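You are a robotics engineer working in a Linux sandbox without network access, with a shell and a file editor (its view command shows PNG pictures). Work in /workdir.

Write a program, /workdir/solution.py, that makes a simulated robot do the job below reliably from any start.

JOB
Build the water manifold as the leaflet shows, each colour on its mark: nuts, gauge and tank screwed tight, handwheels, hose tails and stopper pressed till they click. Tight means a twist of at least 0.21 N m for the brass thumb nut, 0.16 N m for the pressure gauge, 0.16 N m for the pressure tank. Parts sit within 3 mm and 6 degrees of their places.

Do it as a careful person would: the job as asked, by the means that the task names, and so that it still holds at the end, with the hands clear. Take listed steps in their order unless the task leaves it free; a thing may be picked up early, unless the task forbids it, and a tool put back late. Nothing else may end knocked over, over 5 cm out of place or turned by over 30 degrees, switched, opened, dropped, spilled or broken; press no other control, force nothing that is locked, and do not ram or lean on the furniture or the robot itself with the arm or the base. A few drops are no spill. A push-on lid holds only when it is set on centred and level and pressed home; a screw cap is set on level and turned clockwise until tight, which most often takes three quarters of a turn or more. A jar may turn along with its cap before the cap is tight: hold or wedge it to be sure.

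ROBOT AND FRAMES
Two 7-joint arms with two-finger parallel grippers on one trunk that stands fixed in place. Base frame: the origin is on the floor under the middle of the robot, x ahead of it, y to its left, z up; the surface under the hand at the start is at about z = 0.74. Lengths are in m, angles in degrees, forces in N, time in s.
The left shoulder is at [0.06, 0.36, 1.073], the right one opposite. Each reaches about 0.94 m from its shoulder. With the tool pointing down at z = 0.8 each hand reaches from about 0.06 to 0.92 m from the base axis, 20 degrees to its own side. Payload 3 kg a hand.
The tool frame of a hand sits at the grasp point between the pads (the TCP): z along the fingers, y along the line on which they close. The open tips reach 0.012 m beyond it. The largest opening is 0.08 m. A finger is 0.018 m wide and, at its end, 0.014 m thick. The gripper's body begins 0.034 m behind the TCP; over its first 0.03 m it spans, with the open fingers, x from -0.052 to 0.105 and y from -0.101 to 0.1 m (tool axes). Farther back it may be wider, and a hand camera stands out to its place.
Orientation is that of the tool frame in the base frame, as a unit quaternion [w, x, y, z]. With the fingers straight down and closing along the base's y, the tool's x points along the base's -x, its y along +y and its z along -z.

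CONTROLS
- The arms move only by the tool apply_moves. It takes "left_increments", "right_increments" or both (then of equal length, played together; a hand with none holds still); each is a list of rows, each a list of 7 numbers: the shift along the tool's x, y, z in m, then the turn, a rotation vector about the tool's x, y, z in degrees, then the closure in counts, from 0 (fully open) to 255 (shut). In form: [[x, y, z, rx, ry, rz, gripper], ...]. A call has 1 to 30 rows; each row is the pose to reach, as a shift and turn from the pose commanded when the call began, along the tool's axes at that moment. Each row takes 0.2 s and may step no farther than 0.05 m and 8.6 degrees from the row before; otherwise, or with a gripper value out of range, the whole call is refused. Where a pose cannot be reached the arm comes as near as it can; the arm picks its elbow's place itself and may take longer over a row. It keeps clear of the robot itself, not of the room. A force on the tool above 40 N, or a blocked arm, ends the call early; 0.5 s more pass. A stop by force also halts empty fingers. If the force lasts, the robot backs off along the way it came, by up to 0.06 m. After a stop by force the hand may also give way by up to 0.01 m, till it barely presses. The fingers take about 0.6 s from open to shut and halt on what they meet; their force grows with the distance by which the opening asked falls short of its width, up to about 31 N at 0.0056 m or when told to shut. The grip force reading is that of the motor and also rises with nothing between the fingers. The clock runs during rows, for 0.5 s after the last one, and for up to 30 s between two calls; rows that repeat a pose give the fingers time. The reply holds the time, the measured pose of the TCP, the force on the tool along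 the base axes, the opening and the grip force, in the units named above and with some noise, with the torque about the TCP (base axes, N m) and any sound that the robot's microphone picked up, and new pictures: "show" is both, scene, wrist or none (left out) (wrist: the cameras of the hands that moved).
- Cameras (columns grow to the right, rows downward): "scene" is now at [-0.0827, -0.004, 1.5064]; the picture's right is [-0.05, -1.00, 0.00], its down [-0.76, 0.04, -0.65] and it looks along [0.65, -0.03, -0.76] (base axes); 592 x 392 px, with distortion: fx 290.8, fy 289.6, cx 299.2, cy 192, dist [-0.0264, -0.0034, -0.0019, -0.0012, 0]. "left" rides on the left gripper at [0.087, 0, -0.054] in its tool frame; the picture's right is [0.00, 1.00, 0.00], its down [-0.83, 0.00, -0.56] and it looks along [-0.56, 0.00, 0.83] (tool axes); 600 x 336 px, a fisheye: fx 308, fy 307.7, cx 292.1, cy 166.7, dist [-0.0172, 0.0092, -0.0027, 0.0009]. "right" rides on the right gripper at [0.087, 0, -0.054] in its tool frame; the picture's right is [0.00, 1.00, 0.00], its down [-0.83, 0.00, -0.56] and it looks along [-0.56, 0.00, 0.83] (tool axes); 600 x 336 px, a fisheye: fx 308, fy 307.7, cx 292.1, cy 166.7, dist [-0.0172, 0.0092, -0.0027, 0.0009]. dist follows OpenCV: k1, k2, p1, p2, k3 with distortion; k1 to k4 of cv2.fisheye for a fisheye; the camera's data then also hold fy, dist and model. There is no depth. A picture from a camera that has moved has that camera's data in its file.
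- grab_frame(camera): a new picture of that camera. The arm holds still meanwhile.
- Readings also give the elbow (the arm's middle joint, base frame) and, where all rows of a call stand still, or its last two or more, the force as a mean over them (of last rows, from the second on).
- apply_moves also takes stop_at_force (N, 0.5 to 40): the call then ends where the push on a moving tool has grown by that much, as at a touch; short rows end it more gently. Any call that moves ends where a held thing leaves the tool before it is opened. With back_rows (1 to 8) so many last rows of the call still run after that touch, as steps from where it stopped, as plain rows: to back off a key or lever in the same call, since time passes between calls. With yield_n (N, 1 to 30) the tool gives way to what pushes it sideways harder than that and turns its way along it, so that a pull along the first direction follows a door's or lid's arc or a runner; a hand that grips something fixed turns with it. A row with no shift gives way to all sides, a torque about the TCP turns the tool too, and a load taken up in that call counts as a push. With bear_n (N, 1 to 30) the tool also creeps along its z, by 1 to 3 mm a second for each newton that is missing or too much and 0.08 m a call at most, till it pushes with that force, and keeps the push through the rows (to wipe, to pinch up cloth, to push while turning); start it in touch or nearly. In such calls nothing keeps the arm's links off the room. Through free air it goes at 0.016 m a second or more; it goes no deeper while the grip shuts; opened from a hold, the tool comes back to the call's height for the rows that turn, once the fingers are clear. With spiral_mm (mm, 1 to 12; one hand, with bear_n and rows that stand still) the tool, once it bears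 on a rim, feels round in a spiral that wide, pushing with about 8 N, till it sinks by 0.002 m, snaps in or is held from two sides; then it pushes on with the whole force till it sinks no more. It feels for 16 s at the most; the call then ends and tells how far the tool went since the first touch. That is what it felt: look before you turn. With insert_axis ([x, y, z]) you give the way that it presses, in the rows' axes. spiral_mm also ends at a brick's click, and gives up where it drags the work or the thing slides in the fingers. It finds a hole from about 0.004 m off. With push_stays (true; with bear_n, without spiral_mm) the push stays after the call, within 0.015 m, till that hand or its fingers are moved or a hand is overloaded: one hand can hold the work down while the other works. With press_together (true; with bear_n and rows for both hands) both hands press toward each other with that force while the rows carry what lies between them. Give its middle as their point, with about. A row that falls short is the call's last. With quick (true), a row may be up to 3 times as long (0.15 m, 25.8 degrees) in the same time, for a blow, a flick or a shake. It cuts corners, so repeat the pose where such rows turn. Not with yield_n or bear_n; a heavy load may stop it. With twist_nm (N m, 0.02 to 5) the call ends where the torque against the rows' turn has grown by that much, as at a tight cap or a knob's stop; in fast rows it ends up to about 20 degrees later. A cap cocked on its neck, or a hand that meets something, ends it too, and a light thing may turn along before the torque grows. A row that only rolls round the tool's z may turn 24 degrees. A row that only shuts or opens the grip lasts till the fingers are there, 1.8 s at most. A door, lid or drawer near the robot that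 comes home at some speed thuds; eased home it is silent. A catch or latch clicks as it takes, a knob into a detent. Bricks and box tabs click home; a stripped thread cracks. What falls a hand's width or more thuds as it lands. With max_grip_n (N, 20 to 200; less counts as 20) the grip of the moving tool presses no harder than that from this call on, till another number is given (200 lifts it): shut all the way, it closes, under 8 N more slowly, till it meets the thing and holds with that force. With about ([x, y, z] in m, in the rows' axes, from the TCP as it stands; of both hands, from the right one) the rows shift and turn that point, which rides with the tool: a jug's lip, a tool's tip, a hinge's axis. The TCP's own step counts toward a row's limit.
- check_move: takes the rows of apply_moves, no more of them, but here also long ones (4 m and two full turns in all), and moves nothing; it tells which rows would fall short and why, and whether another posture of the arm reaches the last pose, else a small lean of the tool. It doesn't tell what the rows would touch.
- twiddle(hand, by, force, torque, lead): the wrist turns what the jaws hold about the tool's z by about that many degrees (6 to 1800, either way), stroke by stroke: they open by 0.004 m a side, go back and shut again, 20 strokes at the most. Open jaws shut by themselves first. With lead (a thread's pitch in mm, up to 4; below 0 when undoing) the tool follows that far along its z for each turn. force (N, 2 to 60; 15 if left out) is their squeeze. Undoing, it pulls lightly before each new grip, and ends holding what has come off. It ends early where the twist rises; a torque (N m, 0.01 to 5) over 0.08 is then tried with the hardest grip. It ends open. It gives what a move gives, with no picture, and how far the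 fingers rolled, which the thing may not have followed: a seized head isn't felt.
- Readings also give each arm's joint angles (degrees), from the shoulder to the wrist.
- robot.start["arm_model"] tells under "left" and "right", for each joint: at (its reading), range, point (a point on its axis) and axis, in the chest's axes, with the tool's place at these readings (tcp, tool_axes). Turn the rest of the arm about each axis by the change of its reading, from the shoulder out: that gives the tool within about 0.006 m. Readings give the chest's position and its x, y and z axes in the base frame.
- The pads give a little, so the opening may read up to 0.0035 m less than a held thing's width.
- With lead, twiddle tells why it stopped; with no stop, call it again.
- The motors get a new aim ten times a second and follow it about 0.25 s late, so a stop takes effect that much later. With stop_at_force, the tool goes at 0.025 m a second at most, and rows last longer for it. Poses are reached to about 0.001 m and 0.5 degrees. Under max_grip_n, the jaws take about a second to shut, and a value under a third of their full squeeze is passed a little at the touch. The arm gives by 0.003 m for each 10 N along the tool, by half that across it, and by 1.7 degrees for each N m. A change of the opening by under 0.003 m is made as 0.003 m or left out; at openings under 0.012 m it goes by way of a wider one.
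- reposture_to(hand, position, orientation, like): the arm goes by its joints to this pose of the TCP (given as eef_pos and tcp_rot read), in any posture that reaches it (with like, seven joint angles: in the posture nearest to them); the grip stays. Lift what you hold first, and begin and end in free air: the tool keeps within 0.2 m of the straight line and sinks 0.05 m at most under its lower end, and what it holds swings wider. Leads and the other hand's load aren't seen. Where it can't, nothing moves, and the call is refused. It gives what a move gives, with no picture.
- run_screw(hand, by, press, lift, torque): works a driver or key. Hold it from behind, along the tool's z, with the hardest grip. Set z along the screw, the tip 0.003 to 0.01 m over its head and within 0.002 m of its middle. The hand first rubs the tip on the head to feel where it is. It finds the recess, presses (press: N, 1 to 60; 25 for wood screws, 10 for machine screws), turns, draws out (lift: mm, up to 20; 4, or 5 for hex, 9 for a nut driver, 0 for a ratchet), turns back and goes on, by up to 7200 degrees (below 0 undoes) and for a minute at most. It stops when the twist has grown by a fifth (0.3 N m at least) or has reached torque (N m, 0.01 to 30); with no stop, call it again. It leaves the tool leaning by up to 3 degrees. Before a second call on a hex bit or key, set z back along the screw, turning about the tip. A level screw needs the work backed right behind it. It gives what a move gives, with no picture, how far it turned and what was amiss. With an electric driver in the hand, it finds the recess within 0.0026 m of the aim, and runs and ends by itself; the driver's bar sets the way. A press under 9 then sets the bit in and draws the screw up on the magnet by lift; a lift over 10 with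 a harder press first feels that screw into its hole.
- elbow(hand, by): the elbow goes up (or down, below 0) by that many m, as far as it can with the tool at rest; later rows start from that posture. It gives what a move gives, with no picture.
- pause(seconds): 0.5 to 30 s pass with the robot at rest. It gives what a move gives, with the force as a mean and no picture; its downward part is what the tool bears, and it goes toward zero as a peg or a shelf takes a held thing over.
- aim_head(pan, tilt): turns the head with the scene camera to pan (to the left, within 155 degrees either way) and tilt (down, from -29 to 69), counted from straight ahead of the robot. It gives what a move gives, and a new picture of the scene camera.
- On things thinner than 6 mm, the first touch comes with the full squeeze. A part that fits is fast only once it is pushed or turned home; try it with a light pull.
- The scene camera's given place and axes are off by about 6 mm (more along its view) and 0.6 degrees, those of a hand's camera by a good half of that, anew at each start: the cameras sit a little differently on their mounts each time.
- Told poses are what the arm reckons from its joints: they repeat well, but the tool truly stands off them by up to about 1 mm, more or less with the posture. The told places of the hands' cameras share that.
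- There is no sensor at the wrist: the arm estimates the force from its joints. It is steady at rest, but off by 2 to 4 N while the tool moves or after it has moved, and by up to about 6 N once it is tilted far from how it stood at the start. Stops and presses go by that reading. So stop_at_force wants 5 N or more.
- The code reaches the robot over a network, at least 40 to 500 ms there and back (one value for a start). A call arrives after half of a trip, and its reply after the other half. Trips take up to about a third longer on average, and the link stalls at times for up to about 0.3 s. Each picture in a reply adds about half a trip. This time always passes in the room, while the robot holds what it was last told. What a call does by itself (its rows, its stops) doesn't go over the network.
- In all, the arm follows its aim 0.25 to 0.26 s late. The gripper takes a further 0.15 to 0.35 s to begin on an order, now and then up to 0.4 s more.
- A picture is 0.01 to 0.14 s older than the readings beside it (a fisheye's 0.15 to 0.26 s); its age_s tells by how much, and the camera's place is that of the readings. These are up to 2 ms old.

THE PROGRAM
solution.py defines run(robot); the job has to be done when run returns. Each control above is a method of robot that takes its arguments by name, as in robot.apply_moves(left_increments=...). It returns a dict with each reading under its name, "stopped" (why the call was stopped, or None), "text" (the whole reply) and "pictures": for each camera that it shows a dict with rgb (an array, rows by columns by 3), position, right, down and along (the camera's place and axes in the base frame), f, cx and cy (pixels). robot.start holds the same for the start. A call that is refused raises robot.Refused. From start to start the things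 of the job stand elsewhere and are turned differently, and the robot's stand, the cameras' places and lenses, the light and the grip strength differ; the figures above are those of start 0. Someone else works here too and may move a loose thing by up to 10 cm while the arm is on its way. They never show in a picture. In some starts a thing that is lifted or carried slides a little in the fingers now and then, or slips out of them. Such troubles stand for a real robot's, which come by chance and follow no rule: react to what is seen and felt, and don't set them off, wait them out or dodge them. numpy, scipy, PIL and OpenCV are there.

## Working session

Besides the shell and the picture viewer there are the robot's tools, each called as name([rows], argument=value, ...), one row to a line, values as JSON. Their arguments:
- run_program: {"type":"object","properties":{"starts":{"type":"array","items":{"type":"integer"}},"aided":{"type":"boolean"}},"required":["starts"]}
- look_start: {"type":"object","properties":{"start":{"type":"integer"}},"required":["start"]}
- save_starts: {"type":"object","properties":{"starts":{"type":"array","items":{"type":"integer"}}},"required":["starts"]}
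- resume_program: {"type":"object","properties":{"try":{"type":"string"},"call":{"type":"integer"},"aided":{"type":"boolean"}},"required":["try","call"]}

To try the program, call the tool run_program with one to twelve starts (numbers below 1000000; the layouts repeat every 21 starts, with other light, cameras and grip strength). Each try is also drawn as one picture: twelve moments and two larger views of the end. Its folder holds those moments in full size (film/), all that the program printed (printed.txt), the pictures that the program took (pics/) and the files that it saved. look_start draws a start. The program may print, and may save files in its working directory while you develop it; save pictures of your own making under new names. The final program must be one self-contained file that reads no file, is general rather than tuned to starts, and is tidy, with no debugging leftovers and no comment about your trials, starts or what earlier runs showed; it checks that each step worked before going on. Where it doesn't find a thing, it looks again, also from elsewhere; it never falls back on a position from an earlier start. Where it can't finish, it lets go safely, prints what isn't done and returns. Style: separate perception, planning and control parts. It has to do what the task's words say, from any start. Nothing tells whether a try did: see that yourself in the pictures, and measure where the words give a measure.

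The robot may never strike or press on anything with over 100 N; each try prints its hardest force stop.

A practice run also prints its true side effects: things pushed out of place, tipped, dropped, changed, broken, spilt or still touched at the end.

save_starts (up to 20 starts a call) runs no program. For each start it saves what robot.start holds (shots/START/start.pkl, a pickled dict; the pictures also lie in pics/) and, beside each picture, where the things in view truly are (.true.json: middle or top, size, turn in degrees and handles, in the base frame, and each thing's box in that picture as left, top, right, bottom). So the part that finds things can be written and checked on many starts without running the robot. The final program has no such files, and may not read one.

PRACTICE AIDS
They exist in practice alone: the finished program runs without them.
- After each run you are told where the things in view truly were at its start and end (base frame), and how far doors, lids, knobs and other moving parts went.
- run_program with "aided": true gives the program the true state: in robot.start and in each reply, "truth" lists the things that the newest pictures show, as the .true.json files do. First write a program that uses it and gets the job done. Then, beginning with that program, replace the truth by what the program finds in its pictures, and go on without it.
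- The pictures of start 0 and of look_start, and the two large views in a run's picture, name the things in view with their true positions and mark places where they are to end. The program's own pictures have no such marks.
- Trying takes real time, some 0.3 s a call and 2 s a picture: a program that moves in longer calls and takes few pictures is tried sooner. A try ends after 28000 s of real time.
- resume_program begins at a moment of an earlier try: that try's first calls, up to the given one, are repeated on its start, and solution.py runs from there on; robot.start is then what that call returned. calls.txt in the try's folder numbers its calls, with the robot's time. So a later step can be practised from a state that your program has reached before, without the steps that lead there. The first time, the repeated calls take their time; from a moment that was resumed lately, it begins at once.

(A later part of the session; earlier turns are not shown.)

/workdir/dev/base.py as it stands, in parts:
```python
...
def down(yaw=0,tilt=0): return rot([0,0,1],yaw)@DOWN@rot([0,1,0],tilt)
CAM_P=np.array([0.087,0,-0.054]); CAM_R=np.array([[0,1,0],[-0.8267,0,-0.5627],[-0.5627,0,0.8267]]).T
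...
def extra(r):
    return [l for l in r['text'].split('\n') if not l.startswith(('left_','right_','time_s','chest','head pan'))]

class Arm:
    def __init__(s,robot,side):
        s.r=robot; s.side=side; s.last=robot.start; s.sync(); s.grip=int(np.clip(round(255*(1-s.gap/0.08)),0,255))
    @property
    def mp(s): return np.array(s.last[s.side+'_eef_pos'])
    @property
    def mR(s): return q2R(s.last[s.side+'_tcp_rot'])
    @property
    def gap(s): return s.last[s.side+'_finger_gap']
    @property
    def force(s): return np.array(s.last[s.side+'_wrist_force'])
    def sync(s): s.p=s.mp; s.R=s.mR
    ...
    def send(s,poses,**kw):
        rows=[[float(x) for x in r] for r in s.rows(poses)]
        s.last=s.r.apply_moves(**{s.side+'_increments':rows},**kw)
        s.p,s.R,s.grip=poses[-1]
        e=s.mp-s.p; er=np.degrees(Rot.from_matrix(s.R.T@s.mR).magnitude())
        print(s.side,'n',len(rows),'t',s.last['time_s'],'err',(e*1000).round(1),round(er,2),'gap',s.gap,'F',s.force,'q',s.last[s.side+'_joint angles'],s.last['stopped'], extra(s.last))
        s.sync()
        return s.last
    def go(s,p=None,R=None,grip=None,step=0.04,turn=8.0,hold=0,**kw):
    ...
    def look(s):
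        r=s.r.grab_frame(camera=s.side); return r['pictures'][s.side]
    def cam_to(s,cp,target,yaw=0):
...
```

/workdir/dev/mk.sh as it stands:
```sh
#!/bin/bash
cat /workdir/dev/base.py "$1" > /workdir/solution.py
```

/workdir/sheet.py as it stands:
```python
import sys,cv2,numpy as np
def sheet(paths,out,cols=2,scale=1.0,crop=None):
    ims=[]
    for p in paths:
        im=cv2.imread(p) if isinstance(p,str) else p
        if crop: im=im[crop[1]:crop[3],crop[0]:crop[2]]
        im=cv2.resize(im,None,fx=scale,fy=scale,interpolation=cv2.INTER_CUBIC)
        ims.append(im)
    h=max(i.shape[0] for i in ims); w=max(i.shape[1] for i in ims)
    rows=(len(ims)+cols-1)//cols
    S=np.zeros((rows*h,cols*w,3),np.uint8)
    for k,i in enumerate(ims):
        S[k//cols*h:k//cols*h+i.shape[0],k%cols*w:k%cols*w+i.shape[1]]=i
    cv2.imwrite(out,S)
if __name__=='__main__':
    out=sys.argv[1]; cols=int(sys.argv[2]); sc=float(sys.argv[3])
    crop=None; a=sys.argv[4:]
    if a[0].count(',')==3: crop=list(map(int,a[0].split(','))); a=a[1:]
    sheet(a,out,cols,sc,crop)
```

```bash
cd /workdir; d=$(ls -d runs/*/ | tail -1); cat $d/printed.txt; python3 - <<E
import glob,cv2
from sheet import sheet
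fs=sorted(glob.glob('$d/pics/*.png'))[3:]
print(fs)
sheet([cv2.rotate(cv2.imread(f),cv2.ROTATE_180) if 'scene' not in f else cv2.imread(f)[:336] for f in fs],'v/a.png',3,1.0)
E
```

```text
left n 5 t 1.6 err [-0.6  0.3  0.4] 0.16 gap 0.0799 F [-0.4  1.3 -0.4] q [9.5, -23.5, 14.4, 130.4, 5.8, 72.4, 21.0] None ["left joints allow a turn about the tool's z of: [240.0, -150.0]"]
[[ 0.     -1.      0.    ]
 [-0.5627  0.      0.8267]
 [-0.8267  0.     -0.5627]]
right n 4 t 3.0 err [-0.3 -0.3 -0.3] 0.11 gap 0.0799 F [ 2.1 -0.4 -1.2] q [17.6, -25.0, 4.1, 132.6, 1.7, 72.3, 20.8] None ["right joints allow a turn about the tool's z of: [150.0, -290.0]"]
right n 13 t 6.1 err [0.2 0.3 0.6] 0.29 gap 0.0799 F [ 0.1 -1.6 -0.4] q [66.1, -30.2, -34.5, 139.4, 45.5, 42.9, -87.5] None ["right joints allow a turn about the tool's z of: [210.0, -190.0]"]
right n 2 t 7.1 err [-0.6 -0.2 -0.2] 0.29 gap 0.0799 F [-0.5 -1.9  0.2] q [70.4, -24.5, -33.2, 135.7, 50.3, 39.9, -87.1] None ["right joints allow a turn about the tool's z of: [210.0, -200.0]"]
right n 1 t 7.9 err [ 0.4 -0.1 -0.3] 0.29 gap 0.0799 F [-1.1 -1.3  0.2] q [70.5, -24.4, -33.4, 135.6, 50.5, 40.0, -87.3] None ["right joints allow a turn about the tool's z of: [210.0, -200.0]"]
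left n 6 t 9.8 err [ 0.2 -0.1 -0.5] 0.21 gap 0.0799 F [-0.5  0.9  1. ] q [16.7, -22.7, 8.0, 130.5, 3.3, 72.1, -22.1] None ["left joints allow a turn about the tool's z of: [200.0, -190.0]"]
left n 6 t 11.7 err [ 0.2 -0.1 -0.2] 0.0 gap 0.0799 F [-0.3  0.2  0.7] q [23.7, -22.5, 2.0, 130.4, 0.8, 72.1, -64.7] None ["left joints allow a turn about the tool's z of: [150.0, -240.0]"]
left n 6 t 13.6 err [ 0.4 -0.4  0.2] 0.14 gap 0.0799 F [-0.8 -0.4  1. ] q [30.6, -22.5, -4.0, 130.4, -1.7, 72.1, -107.7] None ["left joints allow a turn about the tool's z of: [110.0, -280.0]"]
left n 6 t 15.5 err [-0.6 -0.1  0.3] 0.23 gap 0.0799 F [-1.6  0.6  0.9] q [37.6, -23.1, -10.1, 130.5, -4.1, 72.2, -150.6] None ["left joints allow a turn about the tool's z of: [60.0, -330.0]"]
left n 16 t 19.4 err [ 0.   0.6 -0.5] 0.34 gap 0.0 F [-0.2  0.   0.2] q [23.4, -22.6, 2.2, 130.5, 1.0, 72.1, -64.6] None ["left joints allow a turn about the tool's z of: [150.0, -240.0]"]
left n 5 t 21.3 err [ 0.1 -0.4  0.6] 0.34 gap 0.04 F [-0.5 -0.3 -0.4] q [23.4, -22.5, 2.2, 130.3, 1.0, 72.3, -64.5] None ["left joints allow a turn about the tool's z of: [150.0, -240.0]"]
left n 16 t 25.3 err [0.1 0.2 0.1] 0.16 gap 0.0799 F [-0.5  0.9 -0.2] q [9.4, -23.4, 14.3, 130.4, 6.0, 72.3, 20.6] None ["left joints allow a turn about the tool's z of: [240.0, -150.0]"]
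left n 4 t 26.7 err [-0.1 -0.6 -0.2] 0.34 gap 0.0799 F [ 0.  -0.4  0.1] q [4.3, -29.8, 3.7, 136.5, 2.1, 73.2, 6.7] None ["left joints allow a turn about the tool's z of: [280.0, -170.0]"]
right n 13 t 29.9 err [ 0.3 -0.5  0.4] 0.2 gap 0.0799 F [-1.7 -0.3  0.4] q [19.4, -24.8, 2.5, 132.3, 1.0, 72.5, 21.4] None ["right joints allow a turn about the tool's z of: [150.0, -290.0]"]
left n 13 t 33.0 err [ 0.7  0.5 -0.6] 0.37 gap 0.0799 F [0.3 0.6 0.3] q [49.3, -25.1, -25.1, 145.5, 43.5, 45.4, -93.5] None ["left joints allow a turn about the tool's z of: [190.0, -220.0]"]
right n 13 t 36.4 err [-0.4  0.8 -0.6] 0.53 gap 0.0799 F [ 0.7 -0.8  2.4] q [63.1, -29.2, -37.7, 146.6, 35.8, 41.2, -88.6] None ["right joints allow a turn about the tool's z of: [220.0, -190.0]"]
left n 4 t 37.7 err [-0.8  0.5 -1.1] 0.35 gap 0.0131 F [0.9 0.3 0.8] q [61.5, -3.3, -23.7, 139.9, 71.8, 34.9, -111.3] None ["left joints allow a turn about the tool's z of: [90.0, -230.0]"]
right n 7 t 41.1 err [ 0.1 -0.5  0.3] 0.07 gap 0.0419 F [-0.6 -3.4  0.3] q [72.7, -19.8, -40.8, 145.6, 48.1, 34.0, -96.4] None ["right joints allow a turn about the tool's z of: [220.0, -190.0]"]
right n 4 t 43.0 err [ 0.4  0.3 -0.4] 0.07 gap 0.0419 F [-1.4 -1.1  1.1] q [77.3, -14.4, -42.7, 143.9, 56.1, 32.5, -101.7] None ["right joints allow a turn about the tool's z of: [220.0, -190.0]"]
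right n 2 t 44.1 err [0.2 0.5 0.4] 0.07 gap 0.0419 F [-1.2 -2.2  0.6] q [79.1, -11.6, -43.3, 142.8, 60.3, 32.4, -104.4] None ["right joints allow a turn about the tool's z of: [220.0, -190.0]"]
right n 1 t 45.0 err [-0.7  0.2  0.4] 0.07 gap 0.0419 F [-0.4 -1.3  1.7] q [79.8, -10.3, -43.4, 142.5, 62.3, 32.3, -105.7] None ["right joints allow a turn about the tool's z of: [220.0, -190.0]"]
right n 1 t 45.8 err [ 0.5 -0.7 -0.5] 0.07 gap 0.0419 F [-0.9 -1.5  1.6] q [80.3, -8.9, -43.7, 141.9, 64.1, 32.7, -107.0] None ["right joints allow a turn about the tool's z of: [220.0, -190.0]"]
time_s: 45.8
left_eef_pos: [0.4495, 0.0006, 0.9992]
left_tcp_rot: [0.268, 0.653, 0.654, -0.272]
left_wrist_force: [1.0, -0.4, 0.4]
left_wrist_torque: [0.06, -0.09, 0.06]
left_finger_gap: 0.0131
left_gripper_force: 0.1
left_joint angles: [61.4, -3.3, -23.7, 140.0, 71.9, 34.9, -111.3]
left_elbow: [0.1158, 0.326, 1.393]
right_eef_pos: [0.4505, -0.0163, 1.0151]
right_tcp_rot: [-0.27, 0.653, -0.653, -0.27]
right_wrist_force: [-0.9, -1.5, 1.6]
right_wrist_torque: [-0.02, -0.32, -0.08]
right_finger_gap: 0.0419
right_gripper_force: 0.1
right_joint angles: [80.3, -8.9, -43.7, 141.9, 64.1, 32.7, -107.0]
right_elbow: [0.118, -0.3602, 1.3941]
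right joints allow a turn about the tool's z of: [220.0, -190.0]
chest position: [0.0002, 0.0, 1.0731]
chest axes: [[1.0, 0.0, 0.0], [0.0, 1.0, 0.0001], [0.0, -0.0001, 1.0]]
head pan, tilt: [-2.8, 49.5]
real 62.264360427856445
['runs/004_start0//pics/007_right.png', 'runs/004_start0//pics/009_right.png', 'runs/004_start0//pics/012_right.png', 'runs/004_start0//pics/014_right.png', 'runs/004_start0//pics/016_right.png', 'runs/004_start0//pics/019_right.png', 'runs/004_start0//pics/020_left.png', 'runs/004_start0//pics/022_right.png', 'runs/004_start0//pics/023_left.png', 'runs/004_start0//pics/038_right.png', 'runs/004_start0//pics/039_left.png', 'runs/004_start0//pics/040_scene.png']
```

View /workdir/v/a.png

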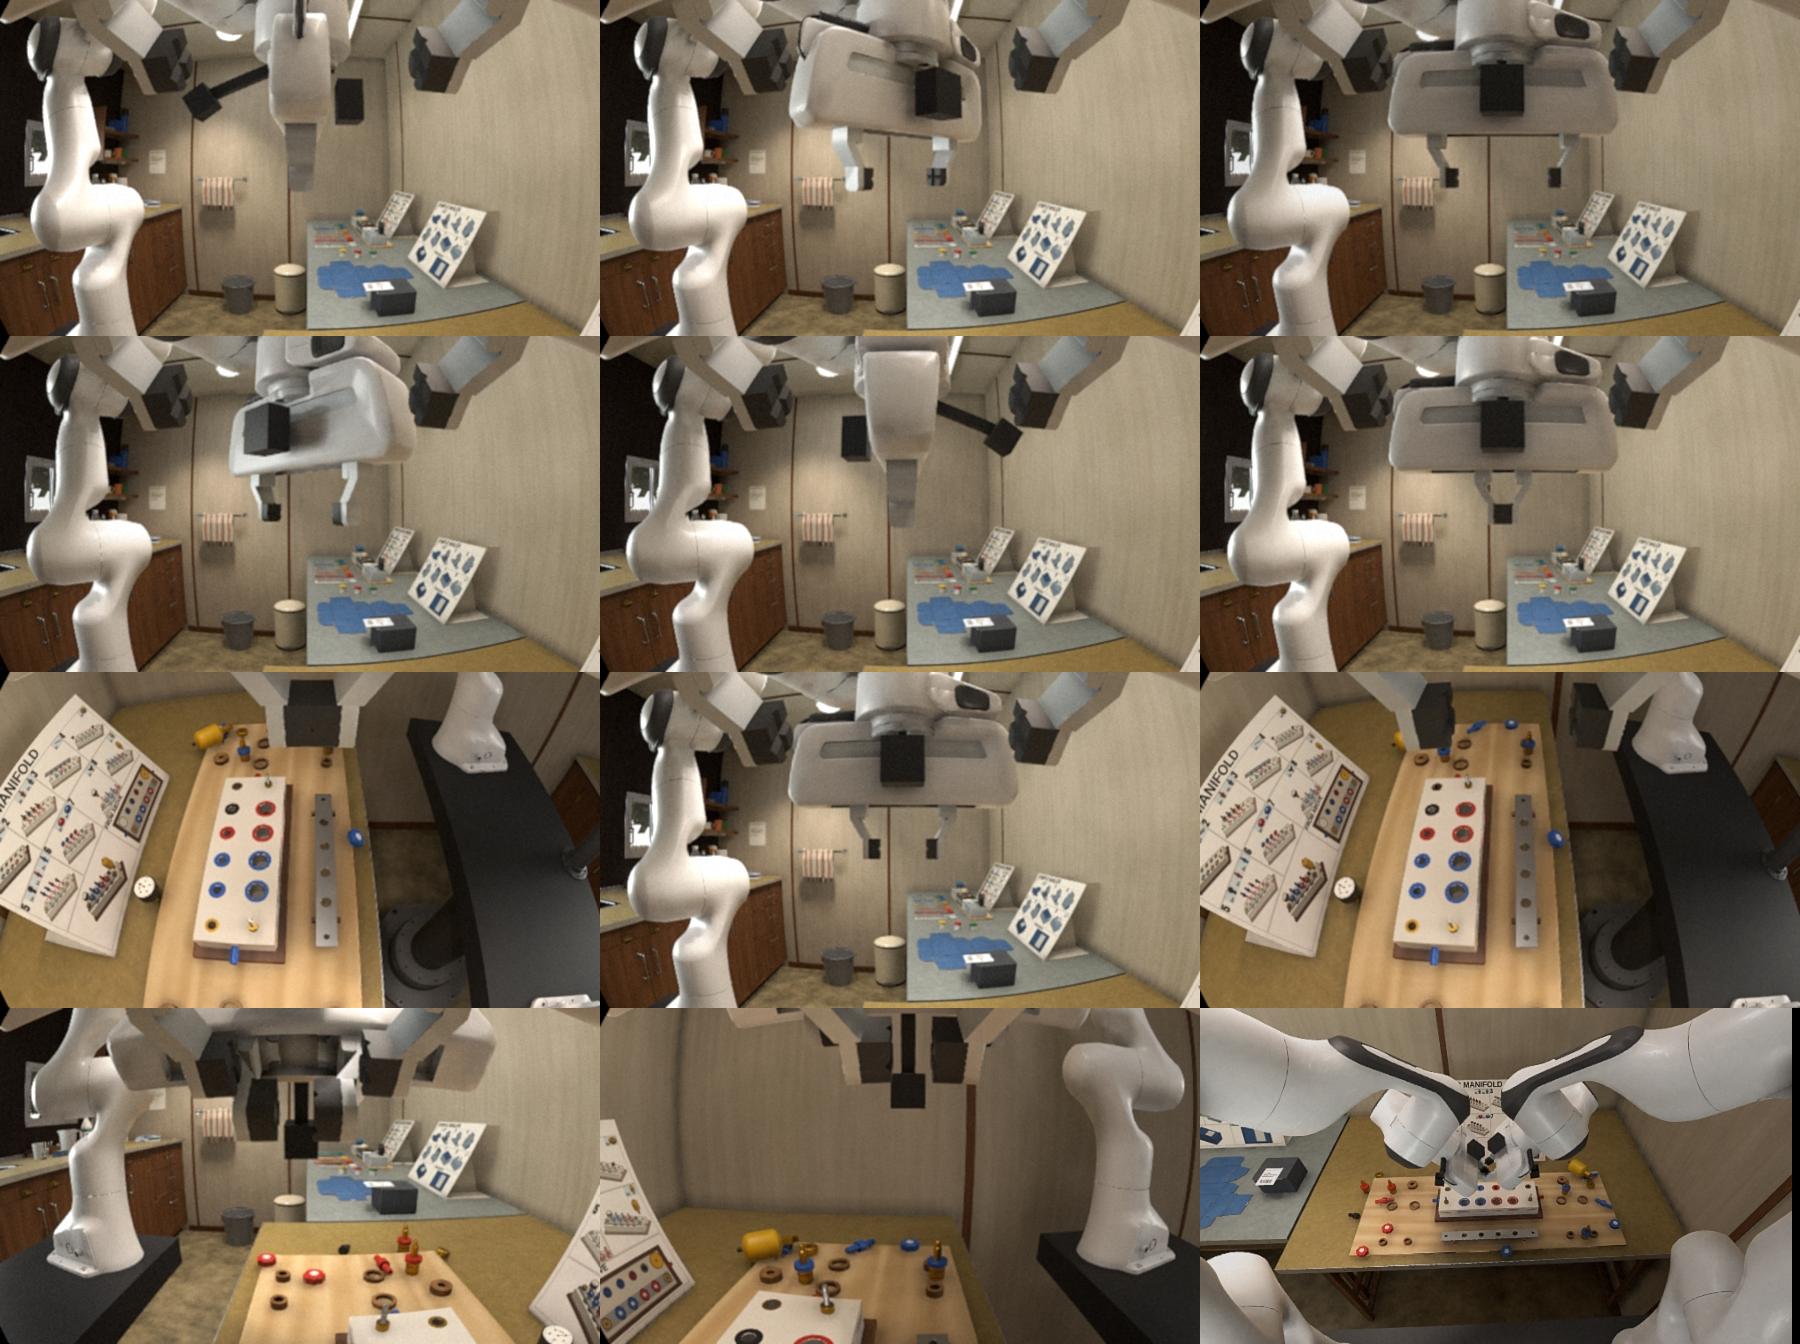

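```bash
cd /workdir; python3 - <<'E'
s=open('dev/base.py').read()
s=s.replace("""l.startswith(('left_','right_','time_s','chest','head pan'))""","""l.startswith(('left_','right_','time_s','chest','head pan','left joints allow','right joints allow'))""")
s=s.replace("""        print(s.side,'n'""","""        if s.verbose or s.last['stopped'] or extra(s.last) or np.linalg.norm(e)>0.003: print(s.side,'n'""")
s=s.replace("        s.sync()\n        return s.last","        if s.last['stopped'] or np.linalg.norm(e)>0.002 or er>1: s.sync()\n        return s.last")
s=s.replace("class Arm:\n","class Arm:\n    verbose=False\n")
s=s.replace("""return r['pictures'][s.side]""","""s.last=r; LOG.append(r); return r['pictures'][s.side]""")
s+='''
LOG=[]
def dump(): pickle.dump(LOG,open('log.pkl','wb'))
def truth(robot,name):
    return [t for t in robot.start['truth'] if name in t['name']]
'''
open('dev/base.py','w').write(s)
E
cat > dev/x3.py <<'E'
def run(robot):
    t0=time.time()
    a=Arm(robot,'right'); b=Arm(robot,'left')
    print(type(robot.start['truth']), len(robot.start['truth']), [t['name'] for t in robot.start['truth']])
    c=np.array(truth(robot,'block')[0]['centre']); c[2]=0.8
    b.go([0.45,0.4,1.05])
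    def see(h,t,yaw,d,tilt=0):
        R=down(yaw,tilt); cp=t-d*(R@CAM_R[:,2]); p=cp-R@CAM_P
        h.go(p,R); h.look()
    for h,sg in ((a,-1),(b,1)):
        for t,yaw,d,tilt in (((0,0,0),0,0.3,0),((0,0,0),-sg*80,0.3,0),((0,0,0),sg*80,0.3,0),((0,0,0),0,0.22,25),((0,0.09,0),0,0.17,0),((0,-0.09,0),0,0.17,0),((0,sg*0.12,0),-sg*85,0.17,0),((-0.13,0,-0.04),0,0.2,25)):
            see(h,c+t,yaw,d,tilt)
        h.go([0.45,sg*0.35,1.0],down())
    a.verbose=True
    a.go([0.55,-0.1,0.9])
    for d in ([0.001,0,0],[0.001,0,0],[0.001,0,0],[0,0,0],[-0.001,0,0],[-0.001,0,0],[0,0.001,0],[0,0.001,0],[0,0,-0.01],[0,0,-0.01],[0,0,0.01],[0,0,0.01],[0,0,0],[0,0,0]):
        a.go(a.p+d)
        print('   cmd',a.p.round(4),np.degrees(Rot.from_matrix(a.mR@a.R.T).as_rotvec()).round(2))
    for i in range(3):
        r=robot.pause(seconds=0.5); print(r['right_eef_pos'],r['right_tcp_rot'],r['right_wrist_force'])
    dump()
    print('real',time.time()-t0)
E
dev/mk.sh dev/x3.py
```

```text
(no output)
```

run_program(starts=[0,2,13], aided=true)

```text
start 0: the program ran to its end; ended at 73 s after 53 calls; force stops 0; side effects: none; picture: runs/005_start0/film.png
truly, at the start (base frame, m): manifold block middle [0.555, -0.01, 0.789], turned -90.0 degrees; valve cartridge middle [0.598, -0.28, 0.779], turned 15.0 degrees; valve cartridge middle [0.409, -0.304, 0.779], turned -122.0 degrees; valve cartridge middle [0.642, 0.422, 0.77], turned 54.0 degrees; valve cartridge middle [0.627, 0.323, 0.779], turned -98.0 degrees; keeper plate middle [0.425, -0.01, 0.759], turned -90.0 degrees; valve handwheel middle [0.369, -0.058, 0.754], turned -102.0 degrees; hose tail middle [0.669, -0.388, 0.759], turned 22.0 degrees; valve handwheel middle [0.448, -0.411, 0.756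], turned 99.0 degrees; hose tail middle [0.535, -0.399, 0.759], turned -41.0 degrees; valve handwheel middle [0.464, 0.31, 0.756], turned 65.0 degrees; hose tail middle [0.58, 0.343, 0.76], turned -170.0 degrees; valve handwheel middle [0.383, 0.368, 0.756], turned -165.0 degrees; blanking stopper middle [0.528, 0.436, 0.749], turned -6.0 degrees; brass thumb nut middle [0.715, 0.392, 0.75], turned 178.0 degrees; brass thumb nut middle [0.621, -0.377, 0.757], turned -169.0 degrees
truly, at the end (base frame, m): manifold block middle [0.555, -0.01, 0.789], turned -90.0 degrees; valve cartridge middle [0.598, -0.28, 0.779], turned 15.0 degrees; valve cartridge middle [0.409, -0.304, 0.779], turned -122.0 degrees; valve cartridge middle [0.642, 0.422, 0.77], turned 54.0 degrees; valve cartridge middle [0.627, 0.323, 0.779], turned -98.0 degrees; keeper plate middle [0.425, -0.01, 0.759], turned -90.0 degrees; valve handwheel middle [0.369, -0.058, 0.754], turned -102.0 degrees; hose tail middle [0.669, -0.388, 0.759], turned 22.0 degrees; valve handwheel middle [0.448, -0.411, 0.756], turned 99.0 degrees; hose tail middle [0.535, -0.399, 0.759], turned -41.0 degrees; valve handwheel middle [0.464, 0.31, 0.756], turned 65.0 degrees; hose tail middle [0.58, 0.343, 0.76], turned -170.0 degrees; valve handwheel middle [0.383, 0.368, 0.756], turned -165.0 degrees; blanking stopper middle [0.528, 0.436, 0.749], turned -6.0 degrees; brass thumb nut middle [0.715, 0.392, 0.75], turned 178.0 degrees; brass thumb nut middle [0.621, -0.377, 0.757], turned -169.0 degrees
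[-0.   -0.   -0.11]
right n 1 t 59.2 err [ 0.6  0.7 -0.2] 0.11 gap 0.0799 F [-1.2  0.   0.2] q [29.0, 15.7, -1.2, 125.6, 0.6, 38.7, 27.5] None []
   cmd [ 0.552 -0.1    0.9  ] [-0.   -0.   -0.11]
right n 1 t 60.0 err [ 0.5  0.4 -0.4] 0.11 gap 0.0799 F [-1.5 -0.2  0.2] q [29.0, 15.8, -1.2, 125.4, 0.6, 38.8, 27.5] None []
   cmd [ 0.553 -0.1    0.9  ] [-0.   -0.   -0.11]
right n 1 t 61.6 err [-0.5  0.  -0.1] 0.16 gap 0.0799 F [-0.6  0.2 -0.1] q [29.0, 15.6, -1.2, 125.7, 0.6, 38.6, 27.4] None []
   cmd [ 0.553 -0.1    0.9  ] [ 0.11 -0.   -0.11]
right n 1 t 62.3 err [ 0.5 -0.1 -0.3] 0.11 gap 0.0799 F [-0.6  0.4 -0.2] q [29.0, 15.6, -1.2, 125.7, 0.6, 38.7, 27.4] None []
   cmd [ 0.552 -0.1    0.9  ] [-0.   -0.   -0.11]
right n 1 t 63.1 err [ 0.4 -0.1 -0.2] 0.11 gap 0.0799 F [0.2 0.1 0.1] q [29.0, 15.5, -1.2, 125.9, 0.6, 38.6, 27.5] None []
   cmd [ 0.551 -0.1    0.9  ] [-0.   -0.   -0.11]
right n 1 t 63.9 err [-0.6 -0.3 -0.1] 0.0 gap 0.0799 F [ 0.3 -0.8 -0.1] q [29.1, 15.5, -1.1, 126.0, 0.5, 38.6, 27.7] None []
   cmd [ 0.551 -0.099  0.9  ] [-0. -0. -0.]
right n 1 t 64.7 err [-0.5 -0.3 -0.2] 0.0 gap 0.0799 F [ 0.2 -1.2 -0.6] q [29.2, 15.5, -1.1, 125.9, 0.5, 38.6, 27.7] None []
   cmd [ 0.551 -0.098  0.9  ] [-0. -0. -0.]
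right n 1 t 65.5 err [-0.3  0.   0.3] 0.16 gap 0.0799 F [-0.6 -0.5  1.4] q [29.1, 16.6, -1.0, 126.0, 0.6, 37.4, 27.7] None []
   cmd [ 0.551 -0.098  0.89 ] [ 0.11 -0.   -0.11]
right n 1 t 66.3 err [-0.2 -0.1 -0.1] 0.11 gap 0.0799 F [-0.2  0.6  0.8] q [29.1, 17.9, -1.0, 126.0, 0.6, 36.1, 27.7] None []
   cmd [ 0.551 -0.098  0.88 ] [-0.   -0.   -0.11]
right n 1 t 67.1 err [-0.4 -0.2 -0.4] 0.11 gap 0.0799 F [-1.2 -0.4 -0.2] q [29.1, 16.7, -1.0, 126.0, 0.5, 37.3, 27.8] None []
   cmd [ 0.551 -0.098  0.89 ] [-0.   -0.   -0.11]
right n 1 t 67.9 err [-0.4 -0.1  0. ] 0.0 gap 0.0799 F [-0.9 -0.1 -0.7] q [29.1, 15.5, -1.0, 125.9, 0.5, 38.7, 27.8] None []
   cmd [ 0.551 -0.098  0.9  ] [-0. -0. -0.]
right n 1 t 68.7 err [-0.3  0.   0. ] 0.11 gap 0.0799 F [-1.   0.  -0.3] q [29.1, 15.5, -1.0, 125.9, 0.5, 38.6, 27.8] None []
   cmd [ 0.551 -0.098  0.9  ] [-0.   -0.   -0.11]
right n 1 t 69.5 err [-0.4  0.   0. ] 0.11 gap 0.0799 F [-1.   0.  -0.3] q [29.1, 15.5, -1.0, 125.9, 0.5, 38.6, 27.8] None []
   cmd [ 0.551 -0.098  0.9  ] [-0.   -0.   -0.11]
[0.5506, -0.098, 0.9] [0.0, 0.001, 1.0, 0.0] [-1.0, -0.1, -0.4]
[0.5506, -0.098, 0.9] [0.0, 0.001, 1.0, 0.0] [-1.1, -0.1, -0.5]
[0.5506, -0.098, 0.9] [0.0, 0.001, 1.0, 0.0] [-1.0, -0.2, -0.4]
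real 101.88681149482727

start 2: the program ran to its end; ended at 89 s after 53 calls; force stops 0; side effects: none; picture: runs/005_start2/film.png
truly, at the start (base frame, m): manifold block middle [0.552, -0.026, 0.789], turned 92.0 degrees; valve cartridge middle [0.584, -0.28, 0.779], turned -11.0 degrees; valve cartridge middle [0.395, -0.197, 0.779], turned -42.0 degrees; valve cartridge middle [0.55, 0.391, 0.779], turned -75.0 degrees; valve cartridge middle [0.434, 0.417, 0.779], turned 47.0 degrees; keeper plate middle [0.425, 0.005, 0.759], turned -92.0 degrees; valve handwheel middle [0.493, -0.291, 0.756], turned -94.0 degrees; hose tail middle [0.52, -0.407, 0.759], turned -168.0 degrees; valve handwheel middle [0.37, -0.376, 0.756], turned 139.0 degrees; hose tail middle [0.414, -0.267, 0.759], turned 74.0 degrees; valve handwheel middle [0.39, 0.314, 0.756], turned -32.0 degrees; hose tail middle [0.5, 0.278, 0.76], turned -124.0 degrees; valve handwheel middle [0.662, 0.421, 0.754], turned -18.0 degrees; blanking stopper middle [0.358, 0.136, 0.749], turned 157.0 degrees; brass thumb nut middle [0.703, 0.335, 0.757], turned -112.0 degrees; brass thumb nut middle [0.669, -0.396, 0.757], turned 30.0 degrees
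truly, at the end (base frame, m): manifold block middle [0.552, -0.026, 0.789], turned 92.0 degrees; valve cartridge middle [0.584, -0.28, 0.779], turned -11.0 degrees; valve cartridge middle [0.395, -0.197, 0.779], turned -42.0 degrees; valve cartridge middle [0.55, 0.391, 0.779], turned -75.0 degrees; valve cartridge middle [0.434, 0.417, 0.779], turned 47.0 degrees; keeper plate middle [0.425, 0.005, 0.759], turned -92.0 degrees; valve handwheel middle [0.493, -0.291, 0.756], turned -94.0 degrees; hose tail middle [0.52, -0.407, 0.759], turned -168.0 degrees; valve handwheel middle [0.37, -0.376, 0.756], turned 139.0 degrees; hose tail middle [0.414, -0.267, 0.759], turned 74.0 degrees; valve handwheel middle [0.39, 0.314, 0.756], turned -32.0 degrees; hose tail middle [0.5, 0.278, 0.76], turned -124.0 degrees; valve handwheel middle [0.662, 0.421, 0.754], turned -18.0 degrees; blanking stopper middle [0.358, 0.136, 0.749], turned 157.0 degrees; brass thumb nut middle [0.703, 0.335, 0.757], turned -112.0 degrees; brass thumb nut middle [0.669, -0.396, 0.757], turned 30.0 degrees
ht n 1 t 70.2 err [-0.4  0.4 -0.3] 0.32 gap 0.0801 F [0.7 0.  0.5] q [25.5, 15.6, 2.5, 125.8, -1.3, 38.7, 29.1] None []
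   cmd [ 0.552 -0.1    0.9  ] [-0.23 -0.   -0.23]
right n 1 t 71.5 err [-0.3  0.3 -0.2] 0.32 gap 0.0801 F [0.3 0.1 0.1] q [25.4, 15.7, 2.4, 125.6, -1.3, 38.8, 29.0] None []
   cmd [ 0.553 -0.1    0.9  ] [-0.23 -0.   -0.23]
right n 1 t 72.6 err [-0.3  0.3 -0.1] 0.32 gap 0.0801 F [0.3 0.1 0.2] q [25.4, 15.7, 2.4, 125.6, -1.3, 38.8, 29.0] None []
   cmd [ 0.553 -0.1    0.9  ] [-0.23 -0.   -0.23]
right n 1 t 73.8 err [-0.5  0.6  0. ] 0.32 gap 0.0801 F [-0.1  0.   0.5] q [25.5, 15.6, 2.5, 125.8, -1.3, 38.7, 29.1] None []
   cmd [ 0.552 -0.1    0.9  ] [-0.23 -0.   -0.23]
right n 1 t 75.0 err [-0.4  0.4 -0.1] 0.32 gap 0.0801 F [ 0.2 -0.1  0.5] q [25.5, 15.5, 2.5, 126.0, -1.3, 38.6, 29.1] None []
   cmd [ 0.551 -0.1    0.9  ] [-0.23 -0.   -0.23]
right n 1 t 76.1 err [-0.3  0.4 -0.2] 0.32 gap 0.0801 F [0.3 0.2 0.6] q [25.6, 15.5, 2.5, 125.9, -1.3, 38.7, 29.2] None []
   cmd [ 0.551 -0.099  0.9  ] [-0.23 -0.   -0.23]
right n 1 t 77.3 err [-0.6  0.4 -0.1] 0.32 gap 0.0801 F [0.4 0.2 0.9] q [25.6, 15.6, 2.5, 125.8, -1.3, 38.7, 29.3] None []
   cmd [ 0.551 -0.098  0.9  ] [-0.23 -0.   -0.23]
right n 1 t 78.4 err [-0.2  0.2  0.6] 0.26 gap 0.0801 F [0.3 0.8 0.7] q [28.4, 16.7, -0.2, 125.9, -0.1, 37.5, 28.4] None []
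   cmd [ 0.551 -0.098  0.89 ] [-0.11 -0.   -0.23]
right n 1 t 79.6 err [-0.2  0.5  0.1] 0.32 gap 0.0801 F [ 0.6 -0.6  1. ] q [28.4, 17.9, -0.2, 125.9, -0.1, 36.3, 28.5] None []
   cmd [ 0.551 -0.098  0.88 ] [-0.23 -0.   -0.23]
right n 1 t 80.7 err [-0.4  0.4  0.1] 0.34 gap 0.0801 F [-0.2 -0.5  1. ] q [28.4, 16.7, -0.2, 125.9, -0.2, 37.4, 28.5] None []
   cmd [ 0.551 -0.098  0.89 ] [-0.23 -0.11 -0.23]
right n 1 t 81.9 err [-0.5  0.1 -0.1] 0.32 gap 0.0801 F [ 0.4 -0.1  0.6] q [28.3, 15.5, -0.2, 125.8, -0.2, 38.7, 28.5] None []
   cmd [ 0.551 -0.098  0.9  ] [-0.23 -0.   -0.23]
right n 1 t 83.1 err [-0.5  0.2 -0.1] 0.32 gap 0.0801 F [0.2 0.  0.9] q [28.3, 15.5, -0.2, 125.8, -0.2, 38.7, 28.5] None []
   cmd [ 0.551 -0.098  0.9  ] [-0.23 -0.   -0.23]
right n 1 t 84.2 err [-0.5  0.2 -0.1] 0.32 gap 0.0801 F [ 0.2 -0.2  0.9] q [28.3, 15.5, -0.2, 125.8, -0.2, 38.7, 28.5] None []
   cmd [ 0.551 -0.098  0.9  ] [-0.23 -0.   -0.23]
[0.5505, -0.0978, 0.8999] [0.0, 0.002, 1.0, -0.002] [0.3, 0.0, 0.9]
[0.5505, -0.0978, 0.8999] [0.0, 0.002, 1.0, -0.002] [0.4, -0.1, 1.0]
[0.5505, -0.0978, 0.8999] [0.0, 0.002, 1.0, -0.002] [0.3, -0.1, 0.9]
real 113.25914311408997

start 13: the program ran to its end; ended at 81 s after 53 calls; force stops 0; side effects: none; picture: runs/005_start13/film.png
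truly, at the start (base frame, m): manifold block middle [0.597, -0.152, 0.789], turned 80.0 degrees; valve cartridge middle [0.464, -0.57, 0.779], turned 163.0 degrees; valve cartridge middle [0.552, -0.444, 0.779], turned -165.0 degrees; valve cartridge middle [0.404, 0.111, 0.779], turned -147.0 degrees; valve cartridge middle [0.688, 0.275, 0.77], turned 85.0 degrees; keeper plate middle [0.425, -0.16, 0.759], turned -90.0 degrees; valve handwheel middle [0.557, -0.535, 0.756], turned 66.0 degrees; hose tail middle [0.523, -0.489, 0.759], turned -174.0 degrees; valve handwheel middle [0.397, -0.359, 0.756], turned 140.0 degrees; hose tail middle [0.381, -0.547, 0.759], turned -113.0 degrees; valve handwheel middle [0.361, -0.002, 0.751], turned -24.0 degrees; hose tail middle [0.487, 0.239, 0.76], turned -33.0 degrees; valve handwheel middle [0.411, 0.237, 0.756], turned -112.0 degrees; blanking stopper middle [0.71, 0.196, 0.754], turned 31.0 degrees; brass thumb nut middle [0.617, 0.159, 0.757], turned 106.0 degrees; brass thumb nut middle [0.61, -0.562, 0.757], turned -168.0 degrees
truly, at the end (base frame, m): manifold block middle [0.597, -0.152, 0.789], turned 80.0 degrees; valve cartridge middle [0.464, -0.57, 0.779], turned 163.0 degrees; valve cartridge middle [0.552, -0.444, 0.779], turned -165.0 degrees; valve cartridge middle [0.404, 0.111, 0.779], turned -147.0 degrees; valve cartridge middle [0.688, 0.275, 0.77], turned 85.0 degrees; keeper plate middle [0.425, -0.16, 0.759], turned -90.0 degrees; valve handwheel middle [0.557, -0.535, 0.756], turned 66.0 degrees; hose tail middle [0.523, -0.489, 0.759], turned -174.0 degrees; valve handwheel middle [0.397, -0.359, 0.756], turned 140.0 degrees; hose tail middle [0.381, -0.547, 0.759], turned -113.0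 degrees; valve handwheel middle [0.361, -0.002, 0.751], turned -24.0 degrees; hose tail middle [0.487, 0.239, 0.76], turned -33.0 degrees; valve handwheel middle [0.411, 0.237, 0.756], turned -112.0 degrees; blanking stopper middle [0.71, 0.196, 0.754], turned 31.0 degrees; brass thumb nut middle [0.617, 0.159, 0.757], turned 106.0 degrees; brass thumb nut middle [0.61, -0.562, 0.757], turned -168.0 degrees
[0.   0.23 0.23]
right n 1 t 65.7 err [0.1 0.2 0. ] 0.32 gap 0.0801 F [-0.8  0.  -0.5] q [12.8, 16.2, 15.1, 125.6, -6.4, 39.1, 32.1] None []
   cmd [ 0.552 -0.1    0.9  ] [0.   0.23 0.23]
right n 1 t 66.7 err [0.  0.9 0.2] 0.32 gap 0.0801 F [-1.  -0.3 -0.5] q [12.8, 16.4, 15.1, 125.3, -6.5, 39.2, 32.2] None []
   cmd [ 0.553 -0.1    0.9  ] [0.   0.23 0.23]
right n 1 t 67.6 err [0.1 0.9 0.1] 0.32 gap 0.0801 F [-0.9 -0.3 -0.6] q [12.8, 16.3, 15.1, 125.3, -6.5, 39.2, 32.2] None []
   cmd [ 0.553 -0.1    0.9  ] [0.   0.23 0.23]
right n 1 t 68.5 err [ 0.1 -0.1 -0.2] 0.32 gap 0.0801 F [ 0.6 -0.3 -1.2] q [12.8, 16.1, 15.1, 125.6, -6.4, 39.1, 32.1] None []
   cmd [ 0.552 -0.1    0.9  ] [0.   0.23 0.23]
right n 1 t 69.5 err [-0.1  0.3  0.1] 0.32 gap 0.0801 F [ 0.4  0.1 -1.1] q [12.8, 16.0, 15.1, 125.8, -6.4, 39.0, 32.2] None []
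   cmd [ 0.551 -0.1    0.9  ] [0.   0.23 0.23]
right n 1 t 70.4 err [0.1 0.5 0.4] 0.32 gap 0.0801 F [ 0.5  0.3 -0.8] q [12.9, 16.1, 15.1, 125.6, -6.5, 39.1, 32.3] None []
   cmd [ 0.551 -0.099  0.9  ] [0.   0.23 0.23]
right n 1 t 71.3 err [ 0.3  0.3 -0.1] 0.32 gap 0.0801 F [ 0.6 -0.2 -0.5] q [13.0, 16.2, 15.1, 125.5, -6.5, 39.1, 32.4] None []
   cmd [ 0.551 -0.098  0.9  ] [0.   0.23 0.23]
right n 1 t 72.2 err [0.5 0.2 1. ] 0.26 gap 0.0801 F [-0.8  1.3  0.9] q [13.1, 17.3, 14.9, 125.6, -7.0, 38.0, 32.8] None []
   cmd [ 0.551 -0.098  0.89 ] [0.   0.11 0.23]
right n 1 t 73.2 err [ 0.4  0.4 -0.3] 0.32 gap 0.0801 F [-0.9  0.3  0.9] q [13.4, 18.6, 14.6, 125.6, -7.6, 36.7, 33.1] None []
   cmd [ 0.551 -0.098  0.88 ] [0.   0.23 0.23]
right n 1 t 74.1 err [ 0.4  0.3 -0.1] 0.26 gap 0.0801 F [-0.3 -1.8  0.7] q [13.2, 17.4, 14.8, 125.6, -7.0, 37.8, 32.8] None []
   cmd [ 0.551 -0.098  0.89 ] [0.   0.23 0.11]
right n 1 t 75.0 err [ 0.2  0.2 -0.1] 0.32 gap 0.0801 F [-0.5 -0.3  0.6] q [13.0, 16.2, 15.1, 125.5, -6.4, 39.1, 32.4] None []
   cmd [ 0.551 -0.098  0.9  ] [0.   0.23 0.23]
right n 1 t 76.0 err [ 0.2  0.2 -0.1] 0.32 gap 0.0801 F [-0.5 -0.3  0.7] q [13.0, 16.2, 15.1, 125.5, -6.4, 39.1, 32.4] None []
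   cmd [ 0.551 -0.098  0.9  ] [0.   0.23 0.23]
right n 1 t 76.9 err [ 0.2  0.2 -0.1] 0.32 gap 0.0801 F [-0.5 -0.3  0.7] q [13.0, 16.2, 15.1, 125.5, -6.4, 39.1, 32.4] None []
   cmd [ 0.551 -0.098  0.9  ] [0.   0.23 0.23]
[0.5512, -0.0978, 0.8999] [-0.002, -0.002, 1.0, 0.0] [-0.5, -0.3, 0.8]
[0.5512, -0.0978, 0.8999] [-0.002, -0.002, 1.0, 0.0] [-0.5, -0.2, 0.6]
[0.5512, -0.0978, 0.8999] [-0.002, -0.002, 1.0, 0.0] [-0.6, -0.2, 0.7]
real 108.9394781589508
```

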